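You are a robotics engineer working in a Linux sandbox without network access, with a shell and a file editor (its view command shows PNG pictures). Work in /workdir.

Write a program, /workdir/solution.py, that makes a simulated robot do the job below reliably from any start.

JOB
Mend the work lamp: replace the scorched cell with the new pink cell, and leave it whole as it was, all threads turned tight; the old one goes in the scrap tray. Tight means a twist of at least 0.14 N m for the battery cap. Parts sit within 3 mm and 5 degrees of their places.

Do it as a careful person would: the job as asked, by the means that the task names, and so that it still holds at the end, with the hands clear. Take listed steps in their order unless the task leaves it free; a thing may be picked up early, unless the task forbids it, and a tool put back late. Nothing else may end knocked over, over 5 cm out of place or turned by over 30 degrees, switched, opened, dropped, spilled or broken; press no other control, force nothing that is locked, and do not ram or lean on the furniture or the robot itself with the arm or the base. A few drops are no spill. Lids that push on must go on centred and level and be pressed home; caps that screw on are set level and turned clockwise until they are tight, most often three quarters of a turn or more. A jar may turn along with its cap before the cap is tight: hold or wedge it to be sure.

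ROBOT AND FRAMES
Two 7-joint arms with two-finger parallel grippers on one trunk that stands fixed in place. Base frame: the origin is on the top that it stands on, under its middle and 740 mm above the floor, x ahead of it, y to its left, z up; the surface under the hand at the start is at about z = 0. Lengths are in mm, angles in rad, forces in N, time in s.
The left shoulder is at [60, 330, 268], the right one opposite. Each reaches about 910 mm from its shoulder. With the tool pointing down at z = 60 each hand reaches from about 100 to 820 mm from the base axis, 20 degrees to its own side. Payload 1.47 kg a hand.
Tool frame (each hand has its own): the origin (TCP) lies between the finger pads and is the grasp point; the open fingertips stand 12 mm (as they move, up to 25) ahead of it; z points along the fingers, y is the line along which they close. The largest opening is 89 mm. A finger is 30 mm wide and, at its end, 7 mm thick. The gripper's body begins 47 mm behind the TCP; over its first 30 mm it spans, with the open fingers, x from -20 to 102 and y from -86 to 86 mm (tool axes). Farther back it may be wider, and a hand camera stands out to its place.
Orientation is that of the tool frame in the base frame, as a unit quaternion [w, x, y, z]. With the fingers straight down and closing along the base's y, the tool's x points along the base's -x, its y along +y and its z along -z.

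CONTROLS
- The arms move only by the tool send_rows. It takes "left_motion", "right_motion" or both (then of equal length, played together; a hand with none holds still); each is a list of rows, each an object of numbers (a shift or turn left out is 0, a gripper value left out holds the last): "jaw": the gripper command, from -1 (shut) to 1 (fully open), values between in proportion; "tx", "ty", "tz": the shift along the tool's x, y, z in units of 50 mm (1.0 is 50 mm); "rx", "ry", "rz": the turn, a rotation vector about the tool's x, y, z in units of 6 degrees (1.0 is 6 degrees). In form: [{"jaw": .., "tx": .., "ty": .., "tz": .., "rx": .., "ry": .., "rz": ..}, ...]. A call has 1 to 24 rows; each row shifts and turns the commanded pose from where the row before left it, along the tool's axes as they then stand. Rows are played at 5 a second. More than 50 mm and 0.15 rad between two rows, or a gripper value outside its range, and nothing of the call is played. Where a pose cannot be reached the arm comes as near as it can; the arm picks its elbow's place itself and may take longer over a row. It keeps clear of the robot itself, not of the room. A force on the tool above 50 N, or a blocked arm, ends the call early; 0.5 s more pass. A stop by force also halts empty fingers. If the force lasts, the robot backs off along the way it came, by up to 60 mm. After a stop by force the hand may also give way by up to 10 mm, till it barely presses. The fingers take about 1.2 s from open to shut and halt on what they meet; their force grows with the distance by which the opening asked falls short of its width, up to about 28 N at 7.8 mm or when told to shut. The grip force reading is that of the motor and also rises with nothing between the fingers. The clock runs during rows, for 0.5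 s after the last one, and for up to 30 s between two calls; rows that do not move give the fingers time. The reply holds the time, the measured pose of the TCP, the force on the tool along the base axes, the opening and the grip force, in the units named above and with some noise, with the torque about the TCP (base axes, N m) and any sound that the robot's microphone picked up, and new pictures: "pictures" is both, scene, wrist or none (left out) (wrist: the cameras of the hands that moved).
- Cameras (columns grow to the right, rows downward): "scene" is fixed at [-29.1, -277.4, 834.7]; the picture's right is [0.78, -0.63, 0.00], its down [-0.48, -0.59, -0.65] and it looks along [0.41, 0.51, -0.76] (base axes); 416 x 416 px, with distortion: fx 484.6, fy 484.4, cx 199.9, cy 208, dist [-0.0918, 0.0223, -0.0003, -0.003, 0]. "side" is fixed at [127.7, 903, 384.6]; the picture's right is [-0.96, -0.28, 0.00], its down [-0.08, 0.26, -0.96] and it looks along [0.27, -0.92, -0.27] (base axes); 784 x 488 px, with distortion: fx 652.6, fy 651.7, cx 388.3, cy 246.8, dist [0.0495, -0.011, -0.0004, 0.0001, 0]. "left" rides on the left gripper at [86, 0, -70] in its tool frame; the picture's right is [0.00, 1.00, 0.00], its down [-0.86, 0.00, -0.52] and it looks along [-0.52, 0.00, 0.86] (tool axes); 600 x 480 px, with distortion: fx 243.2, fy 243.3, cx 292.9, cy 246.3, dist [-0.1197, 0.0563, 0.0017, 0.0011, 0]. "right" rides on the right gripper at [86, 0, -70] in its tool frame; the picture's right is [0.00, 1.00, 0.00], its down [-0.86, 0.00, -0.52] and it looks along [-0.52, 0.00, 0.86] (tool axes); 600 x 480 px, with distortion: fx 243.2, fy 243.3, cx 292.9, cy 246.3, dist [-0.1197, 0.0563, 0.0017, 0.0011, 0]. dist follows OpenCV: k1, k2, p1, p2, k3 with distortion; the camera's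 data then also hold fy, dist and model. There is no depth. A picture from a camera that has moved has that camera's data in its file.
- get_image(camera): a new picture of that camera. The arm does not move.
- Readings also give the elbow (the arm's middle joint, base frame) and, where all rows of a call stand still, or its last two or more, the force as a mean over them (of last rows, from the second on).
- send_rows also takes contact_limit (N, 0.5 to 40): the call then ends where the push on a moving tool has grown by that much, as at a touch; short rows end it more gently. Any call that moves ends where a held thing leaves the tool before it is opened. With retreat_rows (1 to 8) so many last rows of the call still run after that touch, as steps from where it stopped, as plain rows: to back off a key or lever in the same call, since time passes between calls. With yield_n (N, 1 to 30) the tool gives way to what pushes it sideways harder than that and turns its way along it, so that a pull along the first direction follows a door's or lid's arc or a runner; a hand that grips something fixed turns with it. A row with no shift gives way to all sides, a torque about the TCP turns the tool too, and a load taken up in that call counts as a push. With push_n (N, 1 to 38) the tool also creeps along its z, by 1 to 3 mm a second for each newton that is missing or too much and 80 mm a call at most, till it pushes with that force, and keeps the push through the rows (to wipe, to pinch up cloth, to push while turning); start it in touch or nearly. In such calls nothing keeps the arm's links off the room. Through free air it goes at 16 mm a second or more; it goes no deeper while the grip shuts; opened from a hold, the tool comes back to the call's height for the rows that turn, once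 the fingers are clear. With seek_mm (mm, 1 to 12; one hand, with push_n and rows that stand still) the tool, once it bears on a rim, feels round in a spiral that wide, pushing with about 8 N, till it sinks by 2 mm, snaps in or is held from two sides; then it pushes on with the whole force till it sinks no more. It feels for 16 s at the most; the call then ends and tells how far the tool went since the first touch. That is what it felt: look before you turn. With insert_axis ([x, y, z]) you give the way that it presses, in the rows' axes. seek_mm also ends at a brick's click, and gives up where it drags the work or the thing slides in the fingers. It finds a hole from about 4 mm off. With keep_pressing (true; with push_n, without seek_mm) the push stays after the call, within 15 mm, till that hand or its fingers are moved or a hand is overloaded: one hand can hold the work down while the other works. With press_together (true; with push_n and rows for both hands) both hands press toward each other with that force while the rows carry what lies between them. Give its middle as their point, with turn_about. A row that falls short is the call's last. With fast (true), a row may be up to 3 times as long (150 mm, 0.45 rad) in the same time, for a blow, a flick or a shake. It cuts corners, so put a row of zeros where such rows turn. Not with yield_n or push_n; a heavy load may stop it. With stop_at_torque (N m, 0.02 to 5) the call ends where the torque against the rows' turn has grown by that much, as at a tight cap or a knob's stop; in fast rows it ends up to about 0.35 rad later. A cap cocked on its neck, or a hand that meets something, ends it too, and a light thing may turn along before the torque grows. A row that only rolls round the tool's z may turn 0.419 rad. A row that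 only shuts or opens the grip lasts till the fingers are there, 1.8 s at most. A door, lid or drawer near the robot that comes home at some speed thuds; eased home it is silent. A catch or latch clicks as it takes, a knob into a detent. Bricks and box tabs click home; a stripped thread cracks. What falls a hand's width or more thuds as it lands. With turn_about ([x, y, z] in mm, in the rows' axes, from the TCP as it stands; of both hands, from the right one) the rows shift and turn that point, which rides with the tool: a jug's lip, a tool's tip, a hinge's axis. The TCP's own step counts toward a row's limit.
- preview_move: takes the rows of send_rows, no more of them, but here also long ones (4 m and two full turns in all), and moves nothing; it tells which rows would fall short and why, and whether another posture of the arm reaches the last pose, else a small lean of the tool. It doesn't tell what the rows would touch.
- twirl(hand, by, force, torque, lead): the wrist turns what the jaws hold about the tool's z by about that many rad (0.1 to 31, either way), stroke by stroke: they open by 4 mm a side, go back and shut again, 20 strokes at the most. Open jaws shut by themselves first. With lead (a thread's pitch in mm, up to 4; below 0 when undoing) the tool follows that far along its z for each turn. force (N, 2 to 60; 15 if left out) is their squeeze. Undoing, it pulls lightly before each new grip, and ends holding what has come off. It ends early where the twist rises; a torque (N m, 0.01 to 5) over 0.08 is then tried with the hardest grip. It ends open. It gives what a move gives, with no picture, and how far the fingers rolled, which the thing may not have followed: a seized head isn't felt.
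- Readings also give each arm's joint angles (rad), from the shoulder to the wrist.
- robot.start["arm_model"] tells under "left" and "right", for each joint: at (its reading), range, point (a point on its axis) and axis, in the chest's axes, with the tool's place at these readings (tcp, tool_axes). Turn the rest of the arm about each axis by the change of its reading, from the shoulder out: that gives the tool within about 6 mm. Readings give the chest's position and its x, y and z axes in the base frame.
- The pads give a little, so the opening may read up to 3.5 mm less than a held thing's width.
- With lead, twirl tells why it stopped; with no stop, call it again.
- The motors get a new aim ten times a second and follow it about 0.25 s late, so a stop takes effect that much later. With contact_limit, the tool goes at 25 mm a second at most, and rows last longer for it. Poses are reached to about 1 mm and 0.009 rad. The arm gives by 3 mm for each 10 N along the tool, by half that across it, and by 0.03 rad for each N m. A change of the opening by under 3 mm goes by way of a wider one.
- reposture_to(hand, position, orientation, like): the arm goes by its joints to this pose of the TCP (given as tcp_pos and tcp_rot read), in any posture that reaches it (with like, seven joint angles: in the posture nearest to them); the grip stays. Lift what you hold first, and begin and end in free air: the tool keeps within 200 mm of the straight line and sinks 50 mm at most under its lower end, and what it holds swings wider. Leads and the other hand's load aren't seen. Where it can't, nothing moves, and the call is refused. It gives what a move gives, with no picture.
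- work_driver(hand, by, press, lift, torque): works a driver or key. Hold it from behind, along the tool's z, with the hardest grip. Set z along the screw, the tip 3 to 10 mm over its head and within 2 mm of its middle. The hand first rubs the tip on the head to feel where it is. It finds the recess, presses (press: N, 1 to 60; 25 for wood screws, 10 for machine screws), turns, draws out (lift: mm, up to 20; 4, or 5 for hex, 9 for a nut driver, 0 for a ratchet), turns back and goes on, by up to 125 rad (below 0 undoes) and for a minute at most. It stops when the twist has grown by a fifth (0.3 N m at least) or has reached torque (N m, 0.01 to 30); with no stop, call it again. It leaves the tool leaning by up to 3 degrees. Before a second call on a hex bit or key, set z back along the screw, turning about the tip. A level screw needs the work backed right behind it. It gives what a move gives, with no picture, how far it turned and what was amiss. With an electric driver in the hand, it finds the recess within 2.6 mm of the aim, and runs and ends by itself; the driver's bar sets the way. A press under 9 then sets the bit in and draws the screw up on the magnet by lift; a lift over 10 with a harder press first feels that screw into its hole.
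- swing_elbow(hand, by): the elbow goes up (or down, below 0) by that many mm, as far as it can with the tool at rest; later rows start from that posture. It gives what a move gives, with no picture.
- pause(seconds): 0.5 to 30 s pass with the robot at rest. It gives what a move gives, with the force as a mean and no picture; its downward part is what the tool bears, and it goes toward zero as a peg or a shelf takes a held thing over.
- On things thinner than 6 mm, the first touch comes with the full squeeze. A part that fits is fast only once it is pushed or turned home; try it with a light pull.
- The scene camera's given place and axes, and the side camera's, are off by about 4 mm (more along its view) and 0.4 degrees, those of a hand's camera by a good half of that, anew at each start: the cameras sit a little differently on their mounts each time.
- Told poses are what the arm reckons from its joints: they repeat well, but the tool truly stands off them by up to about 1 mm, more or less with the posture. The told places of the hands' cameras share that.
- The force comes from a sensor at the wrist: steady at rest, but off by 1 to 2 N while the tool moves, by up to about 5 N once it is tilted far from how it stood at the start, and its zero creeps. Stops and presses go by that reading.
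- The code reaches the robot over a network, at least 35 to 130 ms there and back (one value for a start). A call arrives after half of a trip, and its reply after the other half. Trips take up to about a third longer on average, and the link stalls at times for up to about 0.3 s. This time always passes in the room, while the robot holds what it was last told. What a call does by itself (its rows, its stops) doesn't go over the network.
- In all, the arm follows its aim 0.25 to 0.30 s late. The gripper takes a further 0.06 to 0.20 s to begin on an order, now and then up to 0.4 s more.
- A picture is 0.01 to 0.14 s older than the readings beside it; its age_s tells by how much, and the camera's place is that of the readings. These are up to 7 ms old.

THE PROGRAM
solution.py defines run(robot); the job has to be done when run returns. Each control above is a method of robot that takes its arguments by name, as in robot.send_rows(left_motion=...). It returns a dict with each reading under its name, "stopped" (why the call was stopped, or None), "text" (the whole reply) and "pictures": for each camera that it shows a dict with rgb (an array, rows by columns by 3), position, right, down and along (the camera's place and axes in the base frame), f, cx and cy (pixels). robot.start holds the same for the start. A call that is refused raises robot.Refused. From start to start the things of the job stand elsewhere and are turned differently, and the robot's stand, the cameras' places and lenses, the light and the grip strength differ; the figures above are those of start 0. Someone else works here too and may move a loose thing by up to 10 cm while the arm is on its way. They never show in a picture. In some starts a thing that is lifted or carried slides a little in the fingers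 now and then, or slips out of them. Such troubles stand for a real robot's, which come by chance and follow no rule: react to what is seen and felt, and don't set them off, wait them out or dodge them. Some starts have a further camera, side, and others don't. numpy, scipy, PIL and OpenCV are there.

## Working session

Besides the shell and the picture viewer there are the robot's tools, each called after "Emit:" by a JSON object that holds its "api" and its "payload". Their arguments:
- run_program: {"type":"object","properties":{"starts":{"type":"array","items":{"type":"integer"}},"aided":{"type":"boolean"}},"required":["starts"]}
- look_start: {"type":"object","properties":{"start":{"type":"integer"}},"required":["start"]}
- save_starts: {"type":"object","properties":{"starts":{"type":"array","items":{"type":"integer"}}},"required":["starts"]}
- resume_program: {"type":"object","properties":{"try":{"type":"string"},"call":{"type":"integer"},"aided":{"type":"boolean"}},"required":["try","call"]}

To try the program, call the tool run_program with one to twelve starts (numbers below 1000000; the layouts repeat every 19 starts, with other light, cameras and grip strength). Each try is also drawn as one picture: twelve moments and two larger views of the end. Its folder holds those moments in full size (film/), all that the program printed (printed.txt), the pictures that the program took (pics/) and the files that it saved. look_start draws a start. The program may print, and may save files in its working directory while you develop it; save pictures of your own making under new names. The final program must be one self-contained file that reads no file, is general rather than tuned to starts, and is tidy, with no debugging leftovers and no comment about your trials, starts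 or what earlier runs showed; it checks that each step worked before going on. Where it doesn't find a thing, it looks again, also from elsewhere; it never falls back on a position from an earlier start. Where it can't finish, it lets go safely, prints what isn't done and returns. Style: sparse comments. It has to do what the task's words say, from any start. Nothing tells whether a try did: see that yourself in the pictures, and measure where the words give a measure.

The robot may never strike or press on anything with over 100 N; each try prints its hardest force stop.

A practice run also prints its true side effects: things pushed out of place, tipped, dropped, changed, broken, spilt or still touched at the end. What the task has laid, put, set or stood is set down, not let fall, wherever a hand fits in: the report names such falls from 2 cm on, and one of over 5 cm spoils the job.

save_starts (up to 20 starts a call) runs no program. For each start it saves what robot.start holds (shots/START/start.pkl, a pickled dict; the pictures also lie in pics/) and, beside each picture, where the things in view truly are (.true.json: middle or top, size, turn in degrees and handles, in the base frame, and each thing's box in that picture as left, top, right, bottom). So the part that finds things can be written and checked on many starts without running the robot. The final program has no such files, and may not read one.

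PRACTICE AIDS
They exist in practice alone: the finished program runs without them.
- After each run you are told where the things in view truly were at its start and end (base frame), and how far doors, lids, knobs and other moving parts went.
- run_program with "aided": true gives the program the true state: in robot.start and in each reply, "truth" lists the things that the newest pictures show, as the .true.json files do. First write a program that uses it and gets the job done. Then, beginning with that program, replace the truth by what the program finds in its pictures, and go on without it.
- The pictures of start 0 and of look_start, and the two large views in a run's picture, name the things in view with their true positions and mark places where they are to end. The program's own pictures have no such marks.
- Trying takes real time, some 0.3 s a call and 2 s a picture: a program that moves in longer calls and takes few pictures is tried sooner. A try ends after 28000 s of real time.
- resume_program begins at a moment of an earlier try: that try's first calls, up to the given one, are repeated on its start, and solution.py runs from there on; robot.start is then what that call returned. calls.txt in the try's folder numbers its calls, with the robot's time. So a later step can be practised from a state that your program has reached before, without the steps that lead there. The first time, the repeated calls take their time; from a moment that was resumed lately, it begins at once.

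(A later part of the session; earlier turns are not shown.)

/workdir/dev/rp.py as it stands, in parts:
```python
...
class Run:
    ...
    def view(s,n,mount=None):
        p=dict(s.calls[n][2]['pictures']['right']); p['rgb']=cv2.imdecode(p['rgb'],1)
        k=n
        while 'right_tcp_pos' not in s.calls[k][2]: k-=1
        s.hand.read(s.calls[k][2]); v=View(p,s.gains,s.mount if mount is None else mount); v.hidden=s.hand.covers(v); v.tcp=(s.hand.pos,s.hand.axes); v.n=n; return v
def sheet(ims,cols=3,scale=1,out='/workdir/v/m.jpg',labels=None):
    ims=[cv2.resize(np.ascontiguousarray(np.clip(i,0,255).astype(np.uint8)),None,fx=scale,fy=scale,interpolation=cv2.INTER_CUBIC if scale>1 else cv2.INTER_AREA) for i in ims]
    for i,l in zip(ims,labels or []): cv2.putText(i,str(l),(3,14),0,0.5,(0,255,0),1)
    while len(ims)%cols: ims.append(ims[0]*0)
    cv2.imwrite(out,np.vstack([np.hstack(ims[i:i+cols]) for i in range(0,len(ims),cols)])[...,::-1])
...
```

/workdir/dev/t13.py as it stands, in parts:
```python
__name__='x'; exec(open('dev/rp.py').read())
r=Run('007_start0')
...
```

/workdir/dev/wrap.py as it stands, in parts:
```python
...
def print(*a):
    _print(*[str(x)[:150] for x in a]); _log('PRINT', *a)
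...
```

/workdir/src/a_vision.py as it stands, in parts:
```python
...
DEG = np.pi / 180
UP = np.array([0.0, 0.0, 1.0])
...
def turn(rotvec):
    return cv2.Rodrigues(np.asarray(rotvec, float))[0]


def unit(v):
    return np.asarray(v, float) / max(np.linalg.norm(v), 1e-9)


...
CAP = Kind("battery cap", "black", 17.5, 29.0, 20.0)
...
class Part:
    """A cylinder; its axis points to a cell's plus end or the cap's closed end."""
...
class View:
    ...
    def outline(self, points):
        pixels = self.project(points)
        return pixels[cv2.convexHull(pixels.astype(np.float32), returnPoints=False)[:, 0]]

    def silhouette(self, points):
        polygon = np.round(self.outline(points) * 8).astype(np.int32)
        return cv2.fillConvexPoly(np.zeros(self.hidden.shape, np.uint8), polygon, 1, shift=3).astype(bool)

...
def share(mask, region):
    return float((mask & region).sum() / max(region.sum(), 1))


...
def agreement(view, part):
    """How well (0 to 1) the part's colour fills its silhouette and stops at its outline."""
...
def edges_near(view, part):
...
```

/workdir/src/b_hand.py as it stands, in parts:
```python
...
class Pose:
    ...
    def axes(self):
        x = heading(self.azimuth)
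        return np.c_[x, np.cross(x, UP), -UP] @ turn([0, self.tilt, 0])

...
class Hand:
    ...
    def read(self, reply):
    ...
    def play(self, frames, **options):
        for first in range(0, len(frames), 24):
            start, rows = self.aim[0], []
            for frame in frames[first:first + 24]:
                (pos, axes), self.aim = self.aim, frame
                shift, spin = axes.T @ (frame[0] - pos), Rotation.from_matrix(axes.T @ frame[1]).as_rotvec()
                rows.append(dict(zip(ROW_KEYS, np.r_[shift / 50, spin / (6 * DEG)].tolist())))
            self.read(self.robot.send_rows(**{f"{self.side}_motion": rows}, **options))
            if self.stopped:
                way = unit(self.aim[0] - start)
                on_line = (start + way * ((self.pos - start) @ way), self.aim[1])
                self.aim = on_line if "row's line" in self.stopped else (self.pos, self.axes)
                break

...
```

```bash
cd /workdir && cat > lg.sh <<'E'
#!/bin/bash
# lg.sh run from to
awk -v a=$2 -v b=$3 '/^[0-9]+ /{n=$1} n>=a&&n<=b' runs/$1/log.txt | grep -v "${4:-travel>pass_through\|set_jaws\|MOUNT}" | sed -E "s/>shift//; s/>look_past_load//; s/>look //; s/\{'contact_limit': /L/; s/STOP stopped in row [0-9]+ \(right hand\): the force on.*/TOUCH/; s/ [0-9.]+s$//; s/^([0-9]+) [0-9.]+ /\1 /; s/,//g; s/  +/ /g; s/get_image/IMG/" | cut -c1-${W:-170}
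E
chmod +x lg.sh; ./lg.sh 008_start0 30 44; echo; ./lg.sh 008_start0 115 200; ./lg.sh 008_start11 112 175
```

```text
30 remove_cap>screw>play [322.2 70.0 97.8] az -78.1 t 0.2 F [-2.7 -3.1 6.2] T [-0.05 -0.06 0.01] w 33.9 
31 remove_cap>screw>play [322.0 70.5 97.6] az -74.9 t 0.0 F [-2.0 -1.0 7.2] T [-0.09 0.05 -0.24] w 33.9 
32 remove_cap>screw>play [322.1 70.5 97.6] az -66.7 t 0.0 F [-2.9 -0.5 7.1] T [-0.18 0.0 -0.2] w 33.9 
33 remove_cap>screw>play [322.2 70.5 97.7] az -53.5 t -0.1 F [-2.1 -2.4 9.2] T [-0.17 0.06 -0.09] w 33.9 
34 remove_cap>screw>play [322.2 70.5 97.8] az -33.2 t 0.0 F [-0.6 -0.4 8.0] T [-0.16 0.07 -0.04] w 33.9 
35 remove_cap>screw>play [322.2 70.6 97.9] az 11.7 t 0.2 F [-0.3 -0.1 7.7] T [-0.22 0.1 -0.04] w 33.9 
36 remove_cap>screw>play [322.2 70.6 98.1] az 56.6 t 0.3 F [-2.1 -0.4 9.7] T [-0.2 0.08 -0.04] w 33.9 
37 remove_cap>screw>play [322.3 70.6 98.6] az 101.7 t 0.2 F [-2.6 -0.6 9.7] T [-0.06 -0.02 -0.04] w 33.9 
38 remove_cap>screw>play [322.2 70.5 98.8] az 146.5 t 0.1 F [-1.9 -1.9 10.5] T [-0.1 0.03 -0.04] w 33.9 
39 remove_cap>screw>play [322.2 70.5 99.0] az -168.6 t -0.0 F [-1.6 -1.8 10.2] T [-0.18 0.06 -0.02] w 33.9 
40 remove_cap>regrip_cap>screw>play [322.2 70.5 99.0] az -168.6 t -0.0 F [-1.1 -0.9 5.1] T [-0.08 -0.01 -0.03] w 33.9 
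42 remove_cap>regrip_cap>pass_through>play [322.1 69.8 101.5] az 21.1 t -0.1 F [-0.4 -0.3 -0.3] T [0.04 -0.07 -0.01] w 49.3 
43 remove_cap>regrip_cap>pass_through>play [322.5 70.2 101.0] az -78.4 t 0.0 F [-0.4 -0.1 -0.4] T [0.02 -0.07 0.0] w 49.3 
44 remove_cap>regrip_cap>play [321.7 70.2 98.5] az -78.3 t 0.0 F [-0.4 0.1 -0.3] T [-0.01 -0.06 0.0] w 49.3 

116 IMG fit_new_cell>look_at_lamp
 = find_lamp [<neck[323.08 70.75 10. ] -90.1> #108 #52]
 = cell_in_bore None
118 IMG fit_new_cell>upright>locate>inspect
120 IMG fit_new_cell>upright>locate>inspect
 = measure_part <pink cell c[ 419.53 -102.44 44.4 ] a[0. 0. 1.] low 9.6>
124 IMG fit_new_cell>take>grip
125 fit_new_cell>take>grip>feel>play L3.0} [418.5 -102.4 92.8] az 171.4 t 0.1 F [-0.2 0.3 0.6] T [-0.05 -0.05 -0.01] w 38.9 
126 fit_new_cell>take>grip>feel>play L3.0} [419.9 -102.6 89.2] az 171.4 t 0.2 F [-0.3 -0.1 0.2] T [0.01 -0.05 0.0] w 38.9 
130 IMG fit_new_cell>bring_over_neck
 = find_lamp [<neck[323.13 70.53 10. ] -90.0> #72 #40]
131 fit_new_cell>line_up>play [323.1 70.5 157.3] az 179.2 t -0.0 F [-0.2 -0.2 -0.7] T [0.03 -0.04 -0.01] w 20.7 
132 fit_new_cell>line_up>play [323.8 71.1 155.2] az 179.3 t -0.0 F [-0.4 -0.2 -0.2] T [0.04 -0.08 -0.01] w 20.7 
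133 fit_new_cell>line_up>play [323.0 70.0 153.0] az 179.3 t -0.0 F [-0.3 0.3 -0.4] T [-0.04 -0.07 -0.01] w 20.7 
134 fit_new_cell>feel>play L2.5} [323.3 70.6 136.3] az 179.3 t -0.0 F [-0.3 0.5 -0.6] T [-0.06 -0.07 -0.01] w 20.7 
135 fit_new_cell>feel>play L6.0} [323.1 70.4 97.3] az 179.3 t -0.0 F [-0.6 -0.3 0.6] T [-0.03 -0.09 -0.01] w 20.7 TOUCH
137 fit_new_cell>release>play [323.3 70.3 123.7] az 179.3 t -0.0 F [-0.4 0.1 -0.2] T [-0.02 -0.06 -0.01] w 34.7 
140 IMG fit_new_cell>look_at_lamp
 = find_lamp [<neck[323.27 70.4 10. ] -90.2> #74 #52]
 = cell_in_bore pink cell
141 IMG place_cap>look_at_lamp
 = find_lamp [<neck[322.98 70.51 10. ] -90.1> #79 #52]
143 IMG place_cap>upright>locate>inspect
145 IMG place_cap>upright>locate>inspect
 = measure_part <battery cap c[420.99 59.35 23.02] a[0. 0. 1.] low 8.5>
148 IMG place_cap>take>grip
149 place_cap>take>grip>feel>play L3.0} [422.2 59.6 45.4] az 179.2 t -0.1 F [-0.4 -0.1 0.6] T [0.01 -0.07 -0.01] w 52.9 
150 place_cap>take>grip>feel>play L3.0} [420.6 59.3 41.6] az 179.2 t -0.1 F [-0.2 0.1 0.2] T [-0.02 -0.04 -0.01] w 52.9 
154 IMG place_cap>bring_over_neck
 = find_lamp [<neck[323.08 70.64 10. ] -90.0> #73 #42]
155 place_cap>line_up>play [322.7 70.7 128.5] az 179.2 t -0.1 F [-0.4 -0.1 0.4] T [0.01 -0.06 0.0] w 33.6 
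156 place_cap>line_up>play [322.5 70.5 126.3] az 179.2 t -0.1 F [-0.4 0.2 0.3] T [-0.04 -0.07 0.0] w 33.6 
157 place_cap>line_up>play [322.9 70.7 124.1] az 179.2 t -0.1 F [-0.4 0.0 0.0] T [0.0 -0.07 0.0] w 33.6 
158 place_cap>feel>play L3.0} [323.2 70.7 100.6] az 179.2 t -0.1 F [-0.4 0.2 0.7] T [-0.04 -0.07 -0.01] w 33.6 TOUCH
160 place_cap>release>play [323.0 70.7 133.2] az 179.2 t -0.1 F [-0.5 0.0 0.2] T [0.01 -0.08 -0.01] w 49.3 
163 IMG place_cap>look_at_lamp
 = find_lamp [<neck[322.88 70.52 10. ] -90.2> #80 #51]
165 IMG place_cap>upright>locate>inspect
167 IMG place_cap>upright>locate>inspect
 = measure_part None
169 IMG place_cap>upright>locate>surveys
 = spot_parts [<battery cap c[342.45 68.84 22.5 ] a[0. 0. 1.] low 8.0> <battery cap c[344.46 -75.38 22.5 ] a[0. 0. 1.] low 8.0>]
171 IMG place_cap>upright>locate>inspect
173 IMG place_cap>upright>locate>inspect
 = measure_part None
175 IMG place_cap>upright>locate>inspect
177 IMG place_cap>upright>locate>inspect
 = measure_part None
179 IMG place_cap>upright>locate>surveys
 = spot_parts [<battery cap c[341.66 -74.27 25.5 ] a[-1. 0. 0.] low 8.1>]
181 IMG place_cap>upright>locate>inspect
183 IMG place_cap>upright>locate>inspect
 = measure_part None
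185 IMG place_cap>upright>locate>surveys
 = spot_parts [<battery cap c[343.4 -71.38 22.5 ] a[0. 0. 1.] low 8.0>]
187 IMG place_cap>upright>locate>surveys
 = spot_parts [<battery cap c[361.85 69.3 22.5 ] a[0. 0. 1.] low 8.0> <battery cap c[341.98 -73.84 22.5 ] a[0. 0. 1.] low 8.0> <battery cap c[ 43.54 -32.48 25.5 ] a[0.11 
189 IMG place_cap>upright>locate>inspect
191 IMG place_cap>upright>locate>inspect
 = measure_part None
193 place_cap>upright>locate>inspect>look>keep_elbow_up {'hand': 'right' 'by': 100} [41.9 -29.2 139.9] az 104.7 t 0.1 F [0.0 0.0 0.1] T [0.01 -0.01 -0.01] w 49.3 
194 IMG place_cap>upright>locate>inspect
196 IMG place_cap>upright>locate>inspect
 = measure_part None
PRINT Setback: a pose is out of reach
198 let_go>wait {'seconds': 1.0} [340.1 -183.6 320.5] az 134.6 t -0.1 F [0.0 0.1 0.2] T [-0.01 -0.01 -0.01] w 49.3 
200 let_go>play [340.1 -183.7 320.5] az 134.6 t -0.1 F [0.1 0.1 0.2] T [-0.02 0.01 -0.01] w 59.1 
112 scrap_old_cell>set_down>release>play [355.4 220.2 119.3] az 179.8 t -0.1 F [0.1 0.4 -0.1] T [-0.06 0.01 -0.01] w 34.8 
114 scrap_old_cell>look_at_tray>look>keep_elbow_up {'hand': 'right' 'by': 100} [355.5 220.4 139.7] az 179.8 t -0.1 F [0.0 0.1 -0.1] T [-0.02 0.0 0.0] w 34.8 
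115 IMG scrap_old_cell>look_at_tray
 = find_tray <box[353. 217. 10.] -0.0>
117 IMG fit_new_cell>look_at_lamp
 = find_lamp [<neck[323.59 20.31 10. ] -89.0> #101 #49]
 = cell_in_bore None
119 IMG fit_new_cell>upright>locate>inspect
121 IMG fit_new_cell>upright>locate>inspect
 = measure_part <pink cell c[ 378.71 -243.94 9.96] a[-0.02 -1. -0.02] low -1.3>
125 IMG fit_new_cell>upright>take>grip
126 fit_new_cell>upright>take>grip>feel>play L3.0} [378.5 -240.6 29.7] az 88.9 t 0.0 F [0.1 0.2 -0.1] T [-0.03 0.02 0.0] w 30.8 
127 fit_new_cell>upright>take>grip>feel>play L3.0} [378.9 -243.8 27.1] az 88.9 t 0.0 F [0.3 0.2 -0.4] T [-0.03 0.02 -0.01] w 30.8 
PRINT Setback: there is no free place on the board
129 let_go>wait {'seconds': 1.0} [379.0 -243.8 27.0] az 88.9 t 0.0 F [0.1 0.2 0.0] T [-0.01 0.02 0.0] w 20.3 
132 let_go>park>set_down>feel>play L3.0} [430.2 -146.7 37.7] az 165.5 t -1.5 F [-0.3 0.1 0.4] T [-0.01 0.04 0.0] w 20.3 TOUCH
134 let_go>park>set_down>release>play [428.6 -147.0 69.0] az 165.5 t -1.6 F [0.2 0.1 -0.5] T [-0.01 0.03 -0.01] w 34.4 
136 let_go>play [428.7 -147.2 139.5] az 165.5 t -1.4 F [0.0 -0.1 -0.6] T [0.02 -0.01 0.0] w 44.5 
138 IMG fit_new_cell>look_at_lamp
 = find_lamp [<neck[323.5 20.43 10. ] -89.0> #105 #49]
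 = cell_in_bore None
140 IMG fit_new_cell>upright>locate>inspect
142 IMG fit_new_cell>upright>locate>inspect
 = measure_part <pink cell c[ 430.94 -146.55 19.9 ] a[ 0.97 -0.25 -0.01] low 9.0>
146 IMG fit_new_cell>upright>grip
147 fit_new_cell>upright>grip>feel>play L3.0} [457.5 -150.5 39.9] az 165.6 t 55.1 F [0.2 -0.8 0.5] T [0.06 -0.04 -0.07] w 38.8 
148 fit_new_cell>upright>grip>feel>play L3.0} [454.9 -152.4 37.9] az 165.5 t 55.1 F [0.5 -0.8 0.4] T [0.07 0.0 -0.07] w 38.8 
152 fit_new_cell>upright>set_down>feel>play L3.0} [414.1 -138.7 69.4] az 165.5 t -35.8 F [-0.6 0.5 -0.1] T [-0.05 -0.07 -0.03] w 20.3 TOUCH
154 fit_new_cell>upright>set_down>release>play [390.3 -132.4 102.4] az 165.7 t -35.7 F [-0.4 0.2 -0.3] T [-0.03 -0.08 -0.03] w 34.8 
157 IMG fit_new_cell>upright>locate>inspect
159 IMG fit_new_cell>upright>locate>inspect
 = measure_part <pink cell c[ 431.55 -143.23 44.52] a[0. 0. 1.] low 9.8>
163 IMG fit_new_cell>take>grip
164 fit_new_cell>take>grip>feel>play L3.0} [431.5 -140.5 93.1] az 166.2 t 0.2 F [0.2 0.1 -0.5] T [-0.01 0.03 0.0] w 38.8 
165 fit_new_cell>take>grip>feel>play L3.0} [431.5 -142.7 90.1] az 166.2 t 0.2 F [0.1 0.3 -0.1] T [-0.04 0.01 0.0] w 38.8 
169 IMG fit_new_cell>bring_over_neck
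 = find_lamp [<neck[323.68 20.49 10. ] -88.9> #72 #39]
170 fit_new_cell>line_up>play [323.5 20.8 158.1] az 179.7 t 0.2 F [-0.1 0.2 -1.1] T [-0.02 -0.02 0.0] w 20.7 
171 fit_new_cell>line_up>play [323.7 20.0 155.7] az 179.7 t 0.2 F [0.0 0.2 -1.3] T [-0.04 0.01 0.0] w 20.7 
172 fit_new_cell>line_up>play [323.7 20.3 153.0] az 179.7 t 0.2 F [-0.1 0.4 -0.9] T [-0.04 -0.02 -0.01] w 20.7 
173 fit_new_cell>feel>play L2.5} [323.5 20.1 137.4] az 179.7 t 0.2 F [-0.1 0.0 -1.0] T [0.02 -0.02 0.0] w 20.7 
174 fit_new_cell>feel>play L6.0} [323.7 20.4 97.6] az 179.7 t 0.2 F [-0.1 -0.5 0.3] T [-0.05 0.0 0.0] w 20.7 TOUCH
```

```bash
cd /workdir && cat > dev/aimerr.py <<'E'
import sys; name=sys.argv[1]
__name__='x'; exec(open('dev/rp.py').read())
r=Run(name); h=r.hand; pos,ax=h.pos.copy(),h.axes.copy()
lines={int(l.split()[0]):l.split()[2] for l in r.log.split('\n') if re.match(r'\d+ ',l)}
out=[]
for i,(n,k,rep) in enumerate(r.calls):
    if 'right_tcp_pos' not in rep: continue
    h.read(rep); s=pos.copy()
    for row in k.get('right_motion',[]):
        pos=pos+ax@np.array([row.get(q,0) for q in ('tx','ty','tz')])*50; ax=ax@turn(np.array([row.get(q,0) for q in ('rx','ry','rz')])*6*DEG)
    if rep['stopped']:
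        if "row's line" in rep['stopped']: w=unit(pos-s); pos=s+w*((h.pos-s)@w)
        else: pos,ax=h.pos.copy(),h.axes.copy()
    if int(sys.argv[2])<=i<=int(sys.argv[3]) and 'screw' not in lines.get(i,'') and 'jaws' not in lines.get(i,''): out.append(f"{i}{'!' if rep['stopped'] else ''}{'E' if n=='swing_elbow' else ''} {np.round(h.pos-pos,1)} {np.round(Rotation.from_matrix(h.axes@ax.T).as_rotvec()*1000).astype(int)}")
print(re.sub(' +',' ',' | '.join(out)))
E
python dev/aimerr.py 008_start11 0 176; python dev/aimerr.py 008_start0 85 160; python - <<'E'
__name__='x'; exec(open('dev/rp.py').read())
r=Run('008_start0')
V=[r.view(n) for n in (143,145,165,167)]
ims=[]
for v,g in zip(V,[Part(CAP,np.array([421,59.3,24]),UP)]*2+[Part(CAP,np.array([323,70.5,83.5]),UP)]*2):
    e=edges_near(v,g); im=v.rgb*1.6; im[v.masks['black'],2]+=60
    im=cv2.resize(im[170:320,220:370],None,fx=3,fy=3,interpolation=cv2.INTER_NEAREST)
    for p in e: cv2.circle(im,tuple(np.round((p-[220,170])*3+1).astype(int)),1,(255,0,0))
    cv2.polylines(im,[np.round((v.outline(g.points)-[220,170])*3+1).astype(int)],True,(0,255,0)); ims.append(im); print(agreement(v,g),share(v.masks['amber'],v.silhouette(g.points)))
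sheet(ims,4)
E
```

```text
0 [0. 0. 0.] [0 0 0] | 1 [-0.1 0. -0.1] [0 0 0] | 3 [ 0.3 0.3 -0.1] [-2 2 -4] | 5 [ 0.2 -0.1 0.1] [ 0 2 -6] | 7 [0.3 0.4 0.1] [0 2 5] | 9 [0.6 0.4 0.6] [3 0 1] | 11 [0.5 0.4 0.1] [ 2 -2 0] | 13 [ 0.8 -0. 0.5] [-4 1 1] | 15 [0.3 0.4 0.3] [ 6 -2 2] | 17 [ 0.2 0.8 -0.4] [6 0 0] | 19 [-0.3 0.9 0.5] [ 2 -2 2] | 21 [ 0.1 1.5 -0.4] [ 2 -2 0] | 24 [-0.6 0.7 -0.5] [-4 -2 0] | 25 [0.1 1. 0.1] [-4 -2 -1] | 26 [ 0.3 1.3 -0.1] [-3 0 2] | 27 [ 0.3 1.6 -0.3] [-4 -2 2] | 28 [ 0.4 0.9 -0.2] [-4 -2 2] | 42 [ 0.4 1.8 -0.2] [2 2 1] | 43 [ 0.5 2.5 -0.9] [-2 1 0] | 44 [ 0.4 2.6 -1.3] [-2 1 2] | 55 [0.7 3.5 0. ] [ 0 2 -1] | 56 [ 0.6 3.9 -0.1] [-2 4 0] | 57 [1. 4. 0.1] [-2 4 2] | 68 [1.8 4.2 0.2] [ 0 2 -9] | 69 [ 1.8 4. -0.1] [ 0 0 -4] | 70 [ 1.7 4.3 -0. ] [ 2 -1 -4] | 81 [ 1.9 3.6 -0.1] [ 2 -2 -9] | 82 [ 1.8 4.1 -0.5] [-3 0 -4] | 83 [ 1.6 4.3 -0.1] [-3 0 -4] | 89 [1.6 4.4 0.5] [ 2 2 -7] | 90 [1.5 4. 0.4] [ 4 2 -7] | 91 [2.4 4. 1. ] [ 4 0 -5] | 92 [ 1.6 3.7 -0. ] [ 4 2 -6] | 93! [2. 3.5 0. ] [ 2 2 -6] | 95 [ 1.7 3.3 -0.1] [ 4 0 -6] | 96 [1.4 2.9 0. ] [ 4 0 -6] | 97 [ 1.7 4. -0.6] [ 4 -4 -6] | 101 [ 2.2 3.7 -0.3] [ 4 -4 -6] | 102 [ 2.2 3.8 -0.1] [ 4 -2 -6] | 103 [ 1.9 3.7 -0.1] [ 4 -2 -6] | 104 [ 1.5 3.7 -0.7] [ 4 -2 -6] | 106 [1.6 4. 0.2] [ 4 -2 -6] | 107 [ 3.6 2.7 -0.3] [ 0 -2 -6] | 109 [3.1 3.1 0.2] [ 2 0 -6] | 110! [3.5 3.7 0. ] [ 2 0 -6] | 112 [2.8 3.3 0.3] [ 2 0 -4] | 113 [3.2 3.3 0. ] [ 2 0 -4] | 114E [ 2.9 3.5 -0.3] [ 0 0 -4] | 116 [ 1.3 3.1 -0.4] [ 6 -4 -6] | 118 [-0.2 2.9 -0.1] [ 4 -2 -2] | 120 [ 0.2 3.1 -0.4] [ 4 -1 -3] | 123 [-0.4 3.7 -0.7] [ 0 3 -6] | 124 [-0.4 3.5 0. ] [ 0 3 -3] | 126 [-0.2 3.3 -0.3] [ 0 0 -3] | 127 [-0. 3.5 -0.1] [ 0 0 -3] | 129 [ 0.1 3.5 -0.2] [ 0 0 -3] | 130 [ 0.1 3.6 -0.3] [ 0 0 -3] | 131 [ 0.2 3. -0.5] [ 5 -4 -5] | 132! [0.8 3.2 0.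 ] [ 5 -2 -7] | 134 [-0. 2.9 0.5] [ 7 -4 -7] | 136 [ 0.1 2.7 -0.2] [ 1 0 -7] | 137 [ 1.2 3.6 -0.2] [-4 4 -8] | 139 [ 0.1 2.9 -0.3] [ 3 0 -3] | 141 [ 0.6 3.2 -0.3] [-2 0 -3] | 144 [0.2 2.3 0.4] [ 2 1 -4] | 145 [0.8 2.7 0.3] [ 2 1 -4] | 147 [0.2 2.7 0.3] [ 2 1 -4] | 148 [0.1 2.9 0.3] [ 1 1 -6] | 150 [ 0. 2.8 -0.8] [ 1 1 -6] | 151 [ 0. 3.5 -0.7] [-3 4 -4] | 152! [0.8 3.4 0. ] [ 0 -4 -5] | 154 [-0.1 3.8 0.3] [ 2 -3 -2] | 155 [-0.2 3.4 -0.4] [ 1 -2 -5] | 156 [0.1 2.6 0.5] [ 0 3 -3] | 158 [-0.3 2.7 -0. ] [ 2 4 -4] | 161 [0.2 2.7 0.2] [ 2 4 -8] | 162 [-0.5 2.9 0.6] [ 2 4 -8] | 164 [-0.1 2.7 0.3] [ 2 4 -8] | 165 [-0.1 3.3 0.7] [ 2 4 -8] | 167 [-0.1 3.1 -0.2] [2 4 0] | 168 [0.1 3.3 0.2] [ 2 0 -4] | 170 [0.2 3.7 0.1] [ 2 0 -6] | 171 [0.5 3.4 0.2] [ 2 0 -6] | 172 [0.9 3.4 0.1] [ 2 0 -6] | 173 [0.7 3.2 0.5] [ 2 0 -6] | 174! [0.9 3.5 0. ] [ 0 0 -6] | 176 [ 0.2 3.6 -0.3] [ 2 -2 -6]
89 [-0. 0.3 -0.7] [ 4 0 -9] | 90 [-0.2 0.2 -0.8] [ 2 0 -9] | 91 [ 0.6 -0.9 -0.4] [ 6 1 -10] | 92! [ 0.1 -0.7 0. ] [ 6 1 -14] | 94 [ 0.3 -0.1 -0.2] [ 6 -1 -14] | 95 [ 0.3 -1. -0.5] [ 2 1 -12] | 96 [ 0.7 -0.3 -0.4] [ 0 4 -14] | 100 [0.5 0.7 0.1] [ 0 0 -12] | 101 [-0.2 0.5 -0.4] [ 0 2 -10] | 102 [ 0.3 1. -0.2] [ 0 2 -12] | 103 [ 0.8 0.5 -0.2] [ 0 0 -12] | 105 [ 0.3 0.2 -0.2] [ 0 2 -12] | 106 [ 2.7 0.7 -0.4] [ 0 2 -12] | 108 [ 3.2 0.7 -0.3] [ 0 -2 -12] | 109! [3.7 1. 0. ] [ 0 0 -12] | 111 [2.5 1.5 0.2] [ 0 0 -12] | 112 [ 2.1 0.4 -0.6] [ -2 0 -12] | 113E [2.7 0.5 0.2] [ 0 0 -12] | 115 [0.1 0.5 0.3] [ 2 0 -12] | 117 [-1.1 -0.5 -0.3] [ 4 -1 -8] | 119 [-1.2 -0.6 -0.7] [ 0 2 -11] | 122 [-1.2 0. 0.6] [ 0 2 -16] | 123 [-0.9 -0.2 -0.2] [ 0 4 -16] | 125 [-1. 0. 0.2] [ 0 2 -16] | 126 [-0.7 -0.1 -0.3] [ 0 4 -16] | 128 [-1.6 -0.5 -0.5] [ 0 4 -8] | 129 [0.8 1.2 0.2] [ -2 -2 -12] | 131 [ 0.5 1.1 -0.1] [ -2 -2 -14] | 132 [ 0.8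 1.5 -0.1] [ -2 -2 -12] | 133 [0.4 0.8 0.3] [ -2 -2 -12] | 134 [ 0.7 1.4 -0.4] [ -2 -2 -12] | 135! [0.5 1.2 0. ] [ -2 -2 -12] | 137 [0.7 1. 0. ] [ -2 -2 -12] | 138 [0.7 1.2 0.4] [ -2 -2 -14] | 139 [0.4 0.6 0. ] [ -4 2 -12] | 142 [ 1.2 -0.2 0.1] [ -6 -1 -12] | 144 [ 1.2 -0.5 0. ] [ -2 -2 -12] | 147 [ 0.9 0.6 -0.3] [ -2 -2 -14] | 149 [1.2 0.2 0.4] [ -2 -2 -14] | 150 [ 0.8 0.2 -0. ] [ -2 -2 -14] | 152 [ 0.4 -0.2 -0.1] [ -2 -2 -14] | 153 [0.9 1.8 0.3] [ -2 0 -14] | 155 [0.8 1.8 0. ] [ -2 0 -14] | 156 [0.5 1.6 0. ] [ -2 0 -14] | 157 [0.6 1.6 0.4] [ -2 0 -14] | 158! [0.9 1.6 0. ] [ -2 0 -14] | 160 [0.8 1.5 0.2] [ -2 0 -14]
0.8519934903033886 0.0
0.8760878074589775 0.0
0.0 0.2204246713852376
0.0 0.14588859416445624
```

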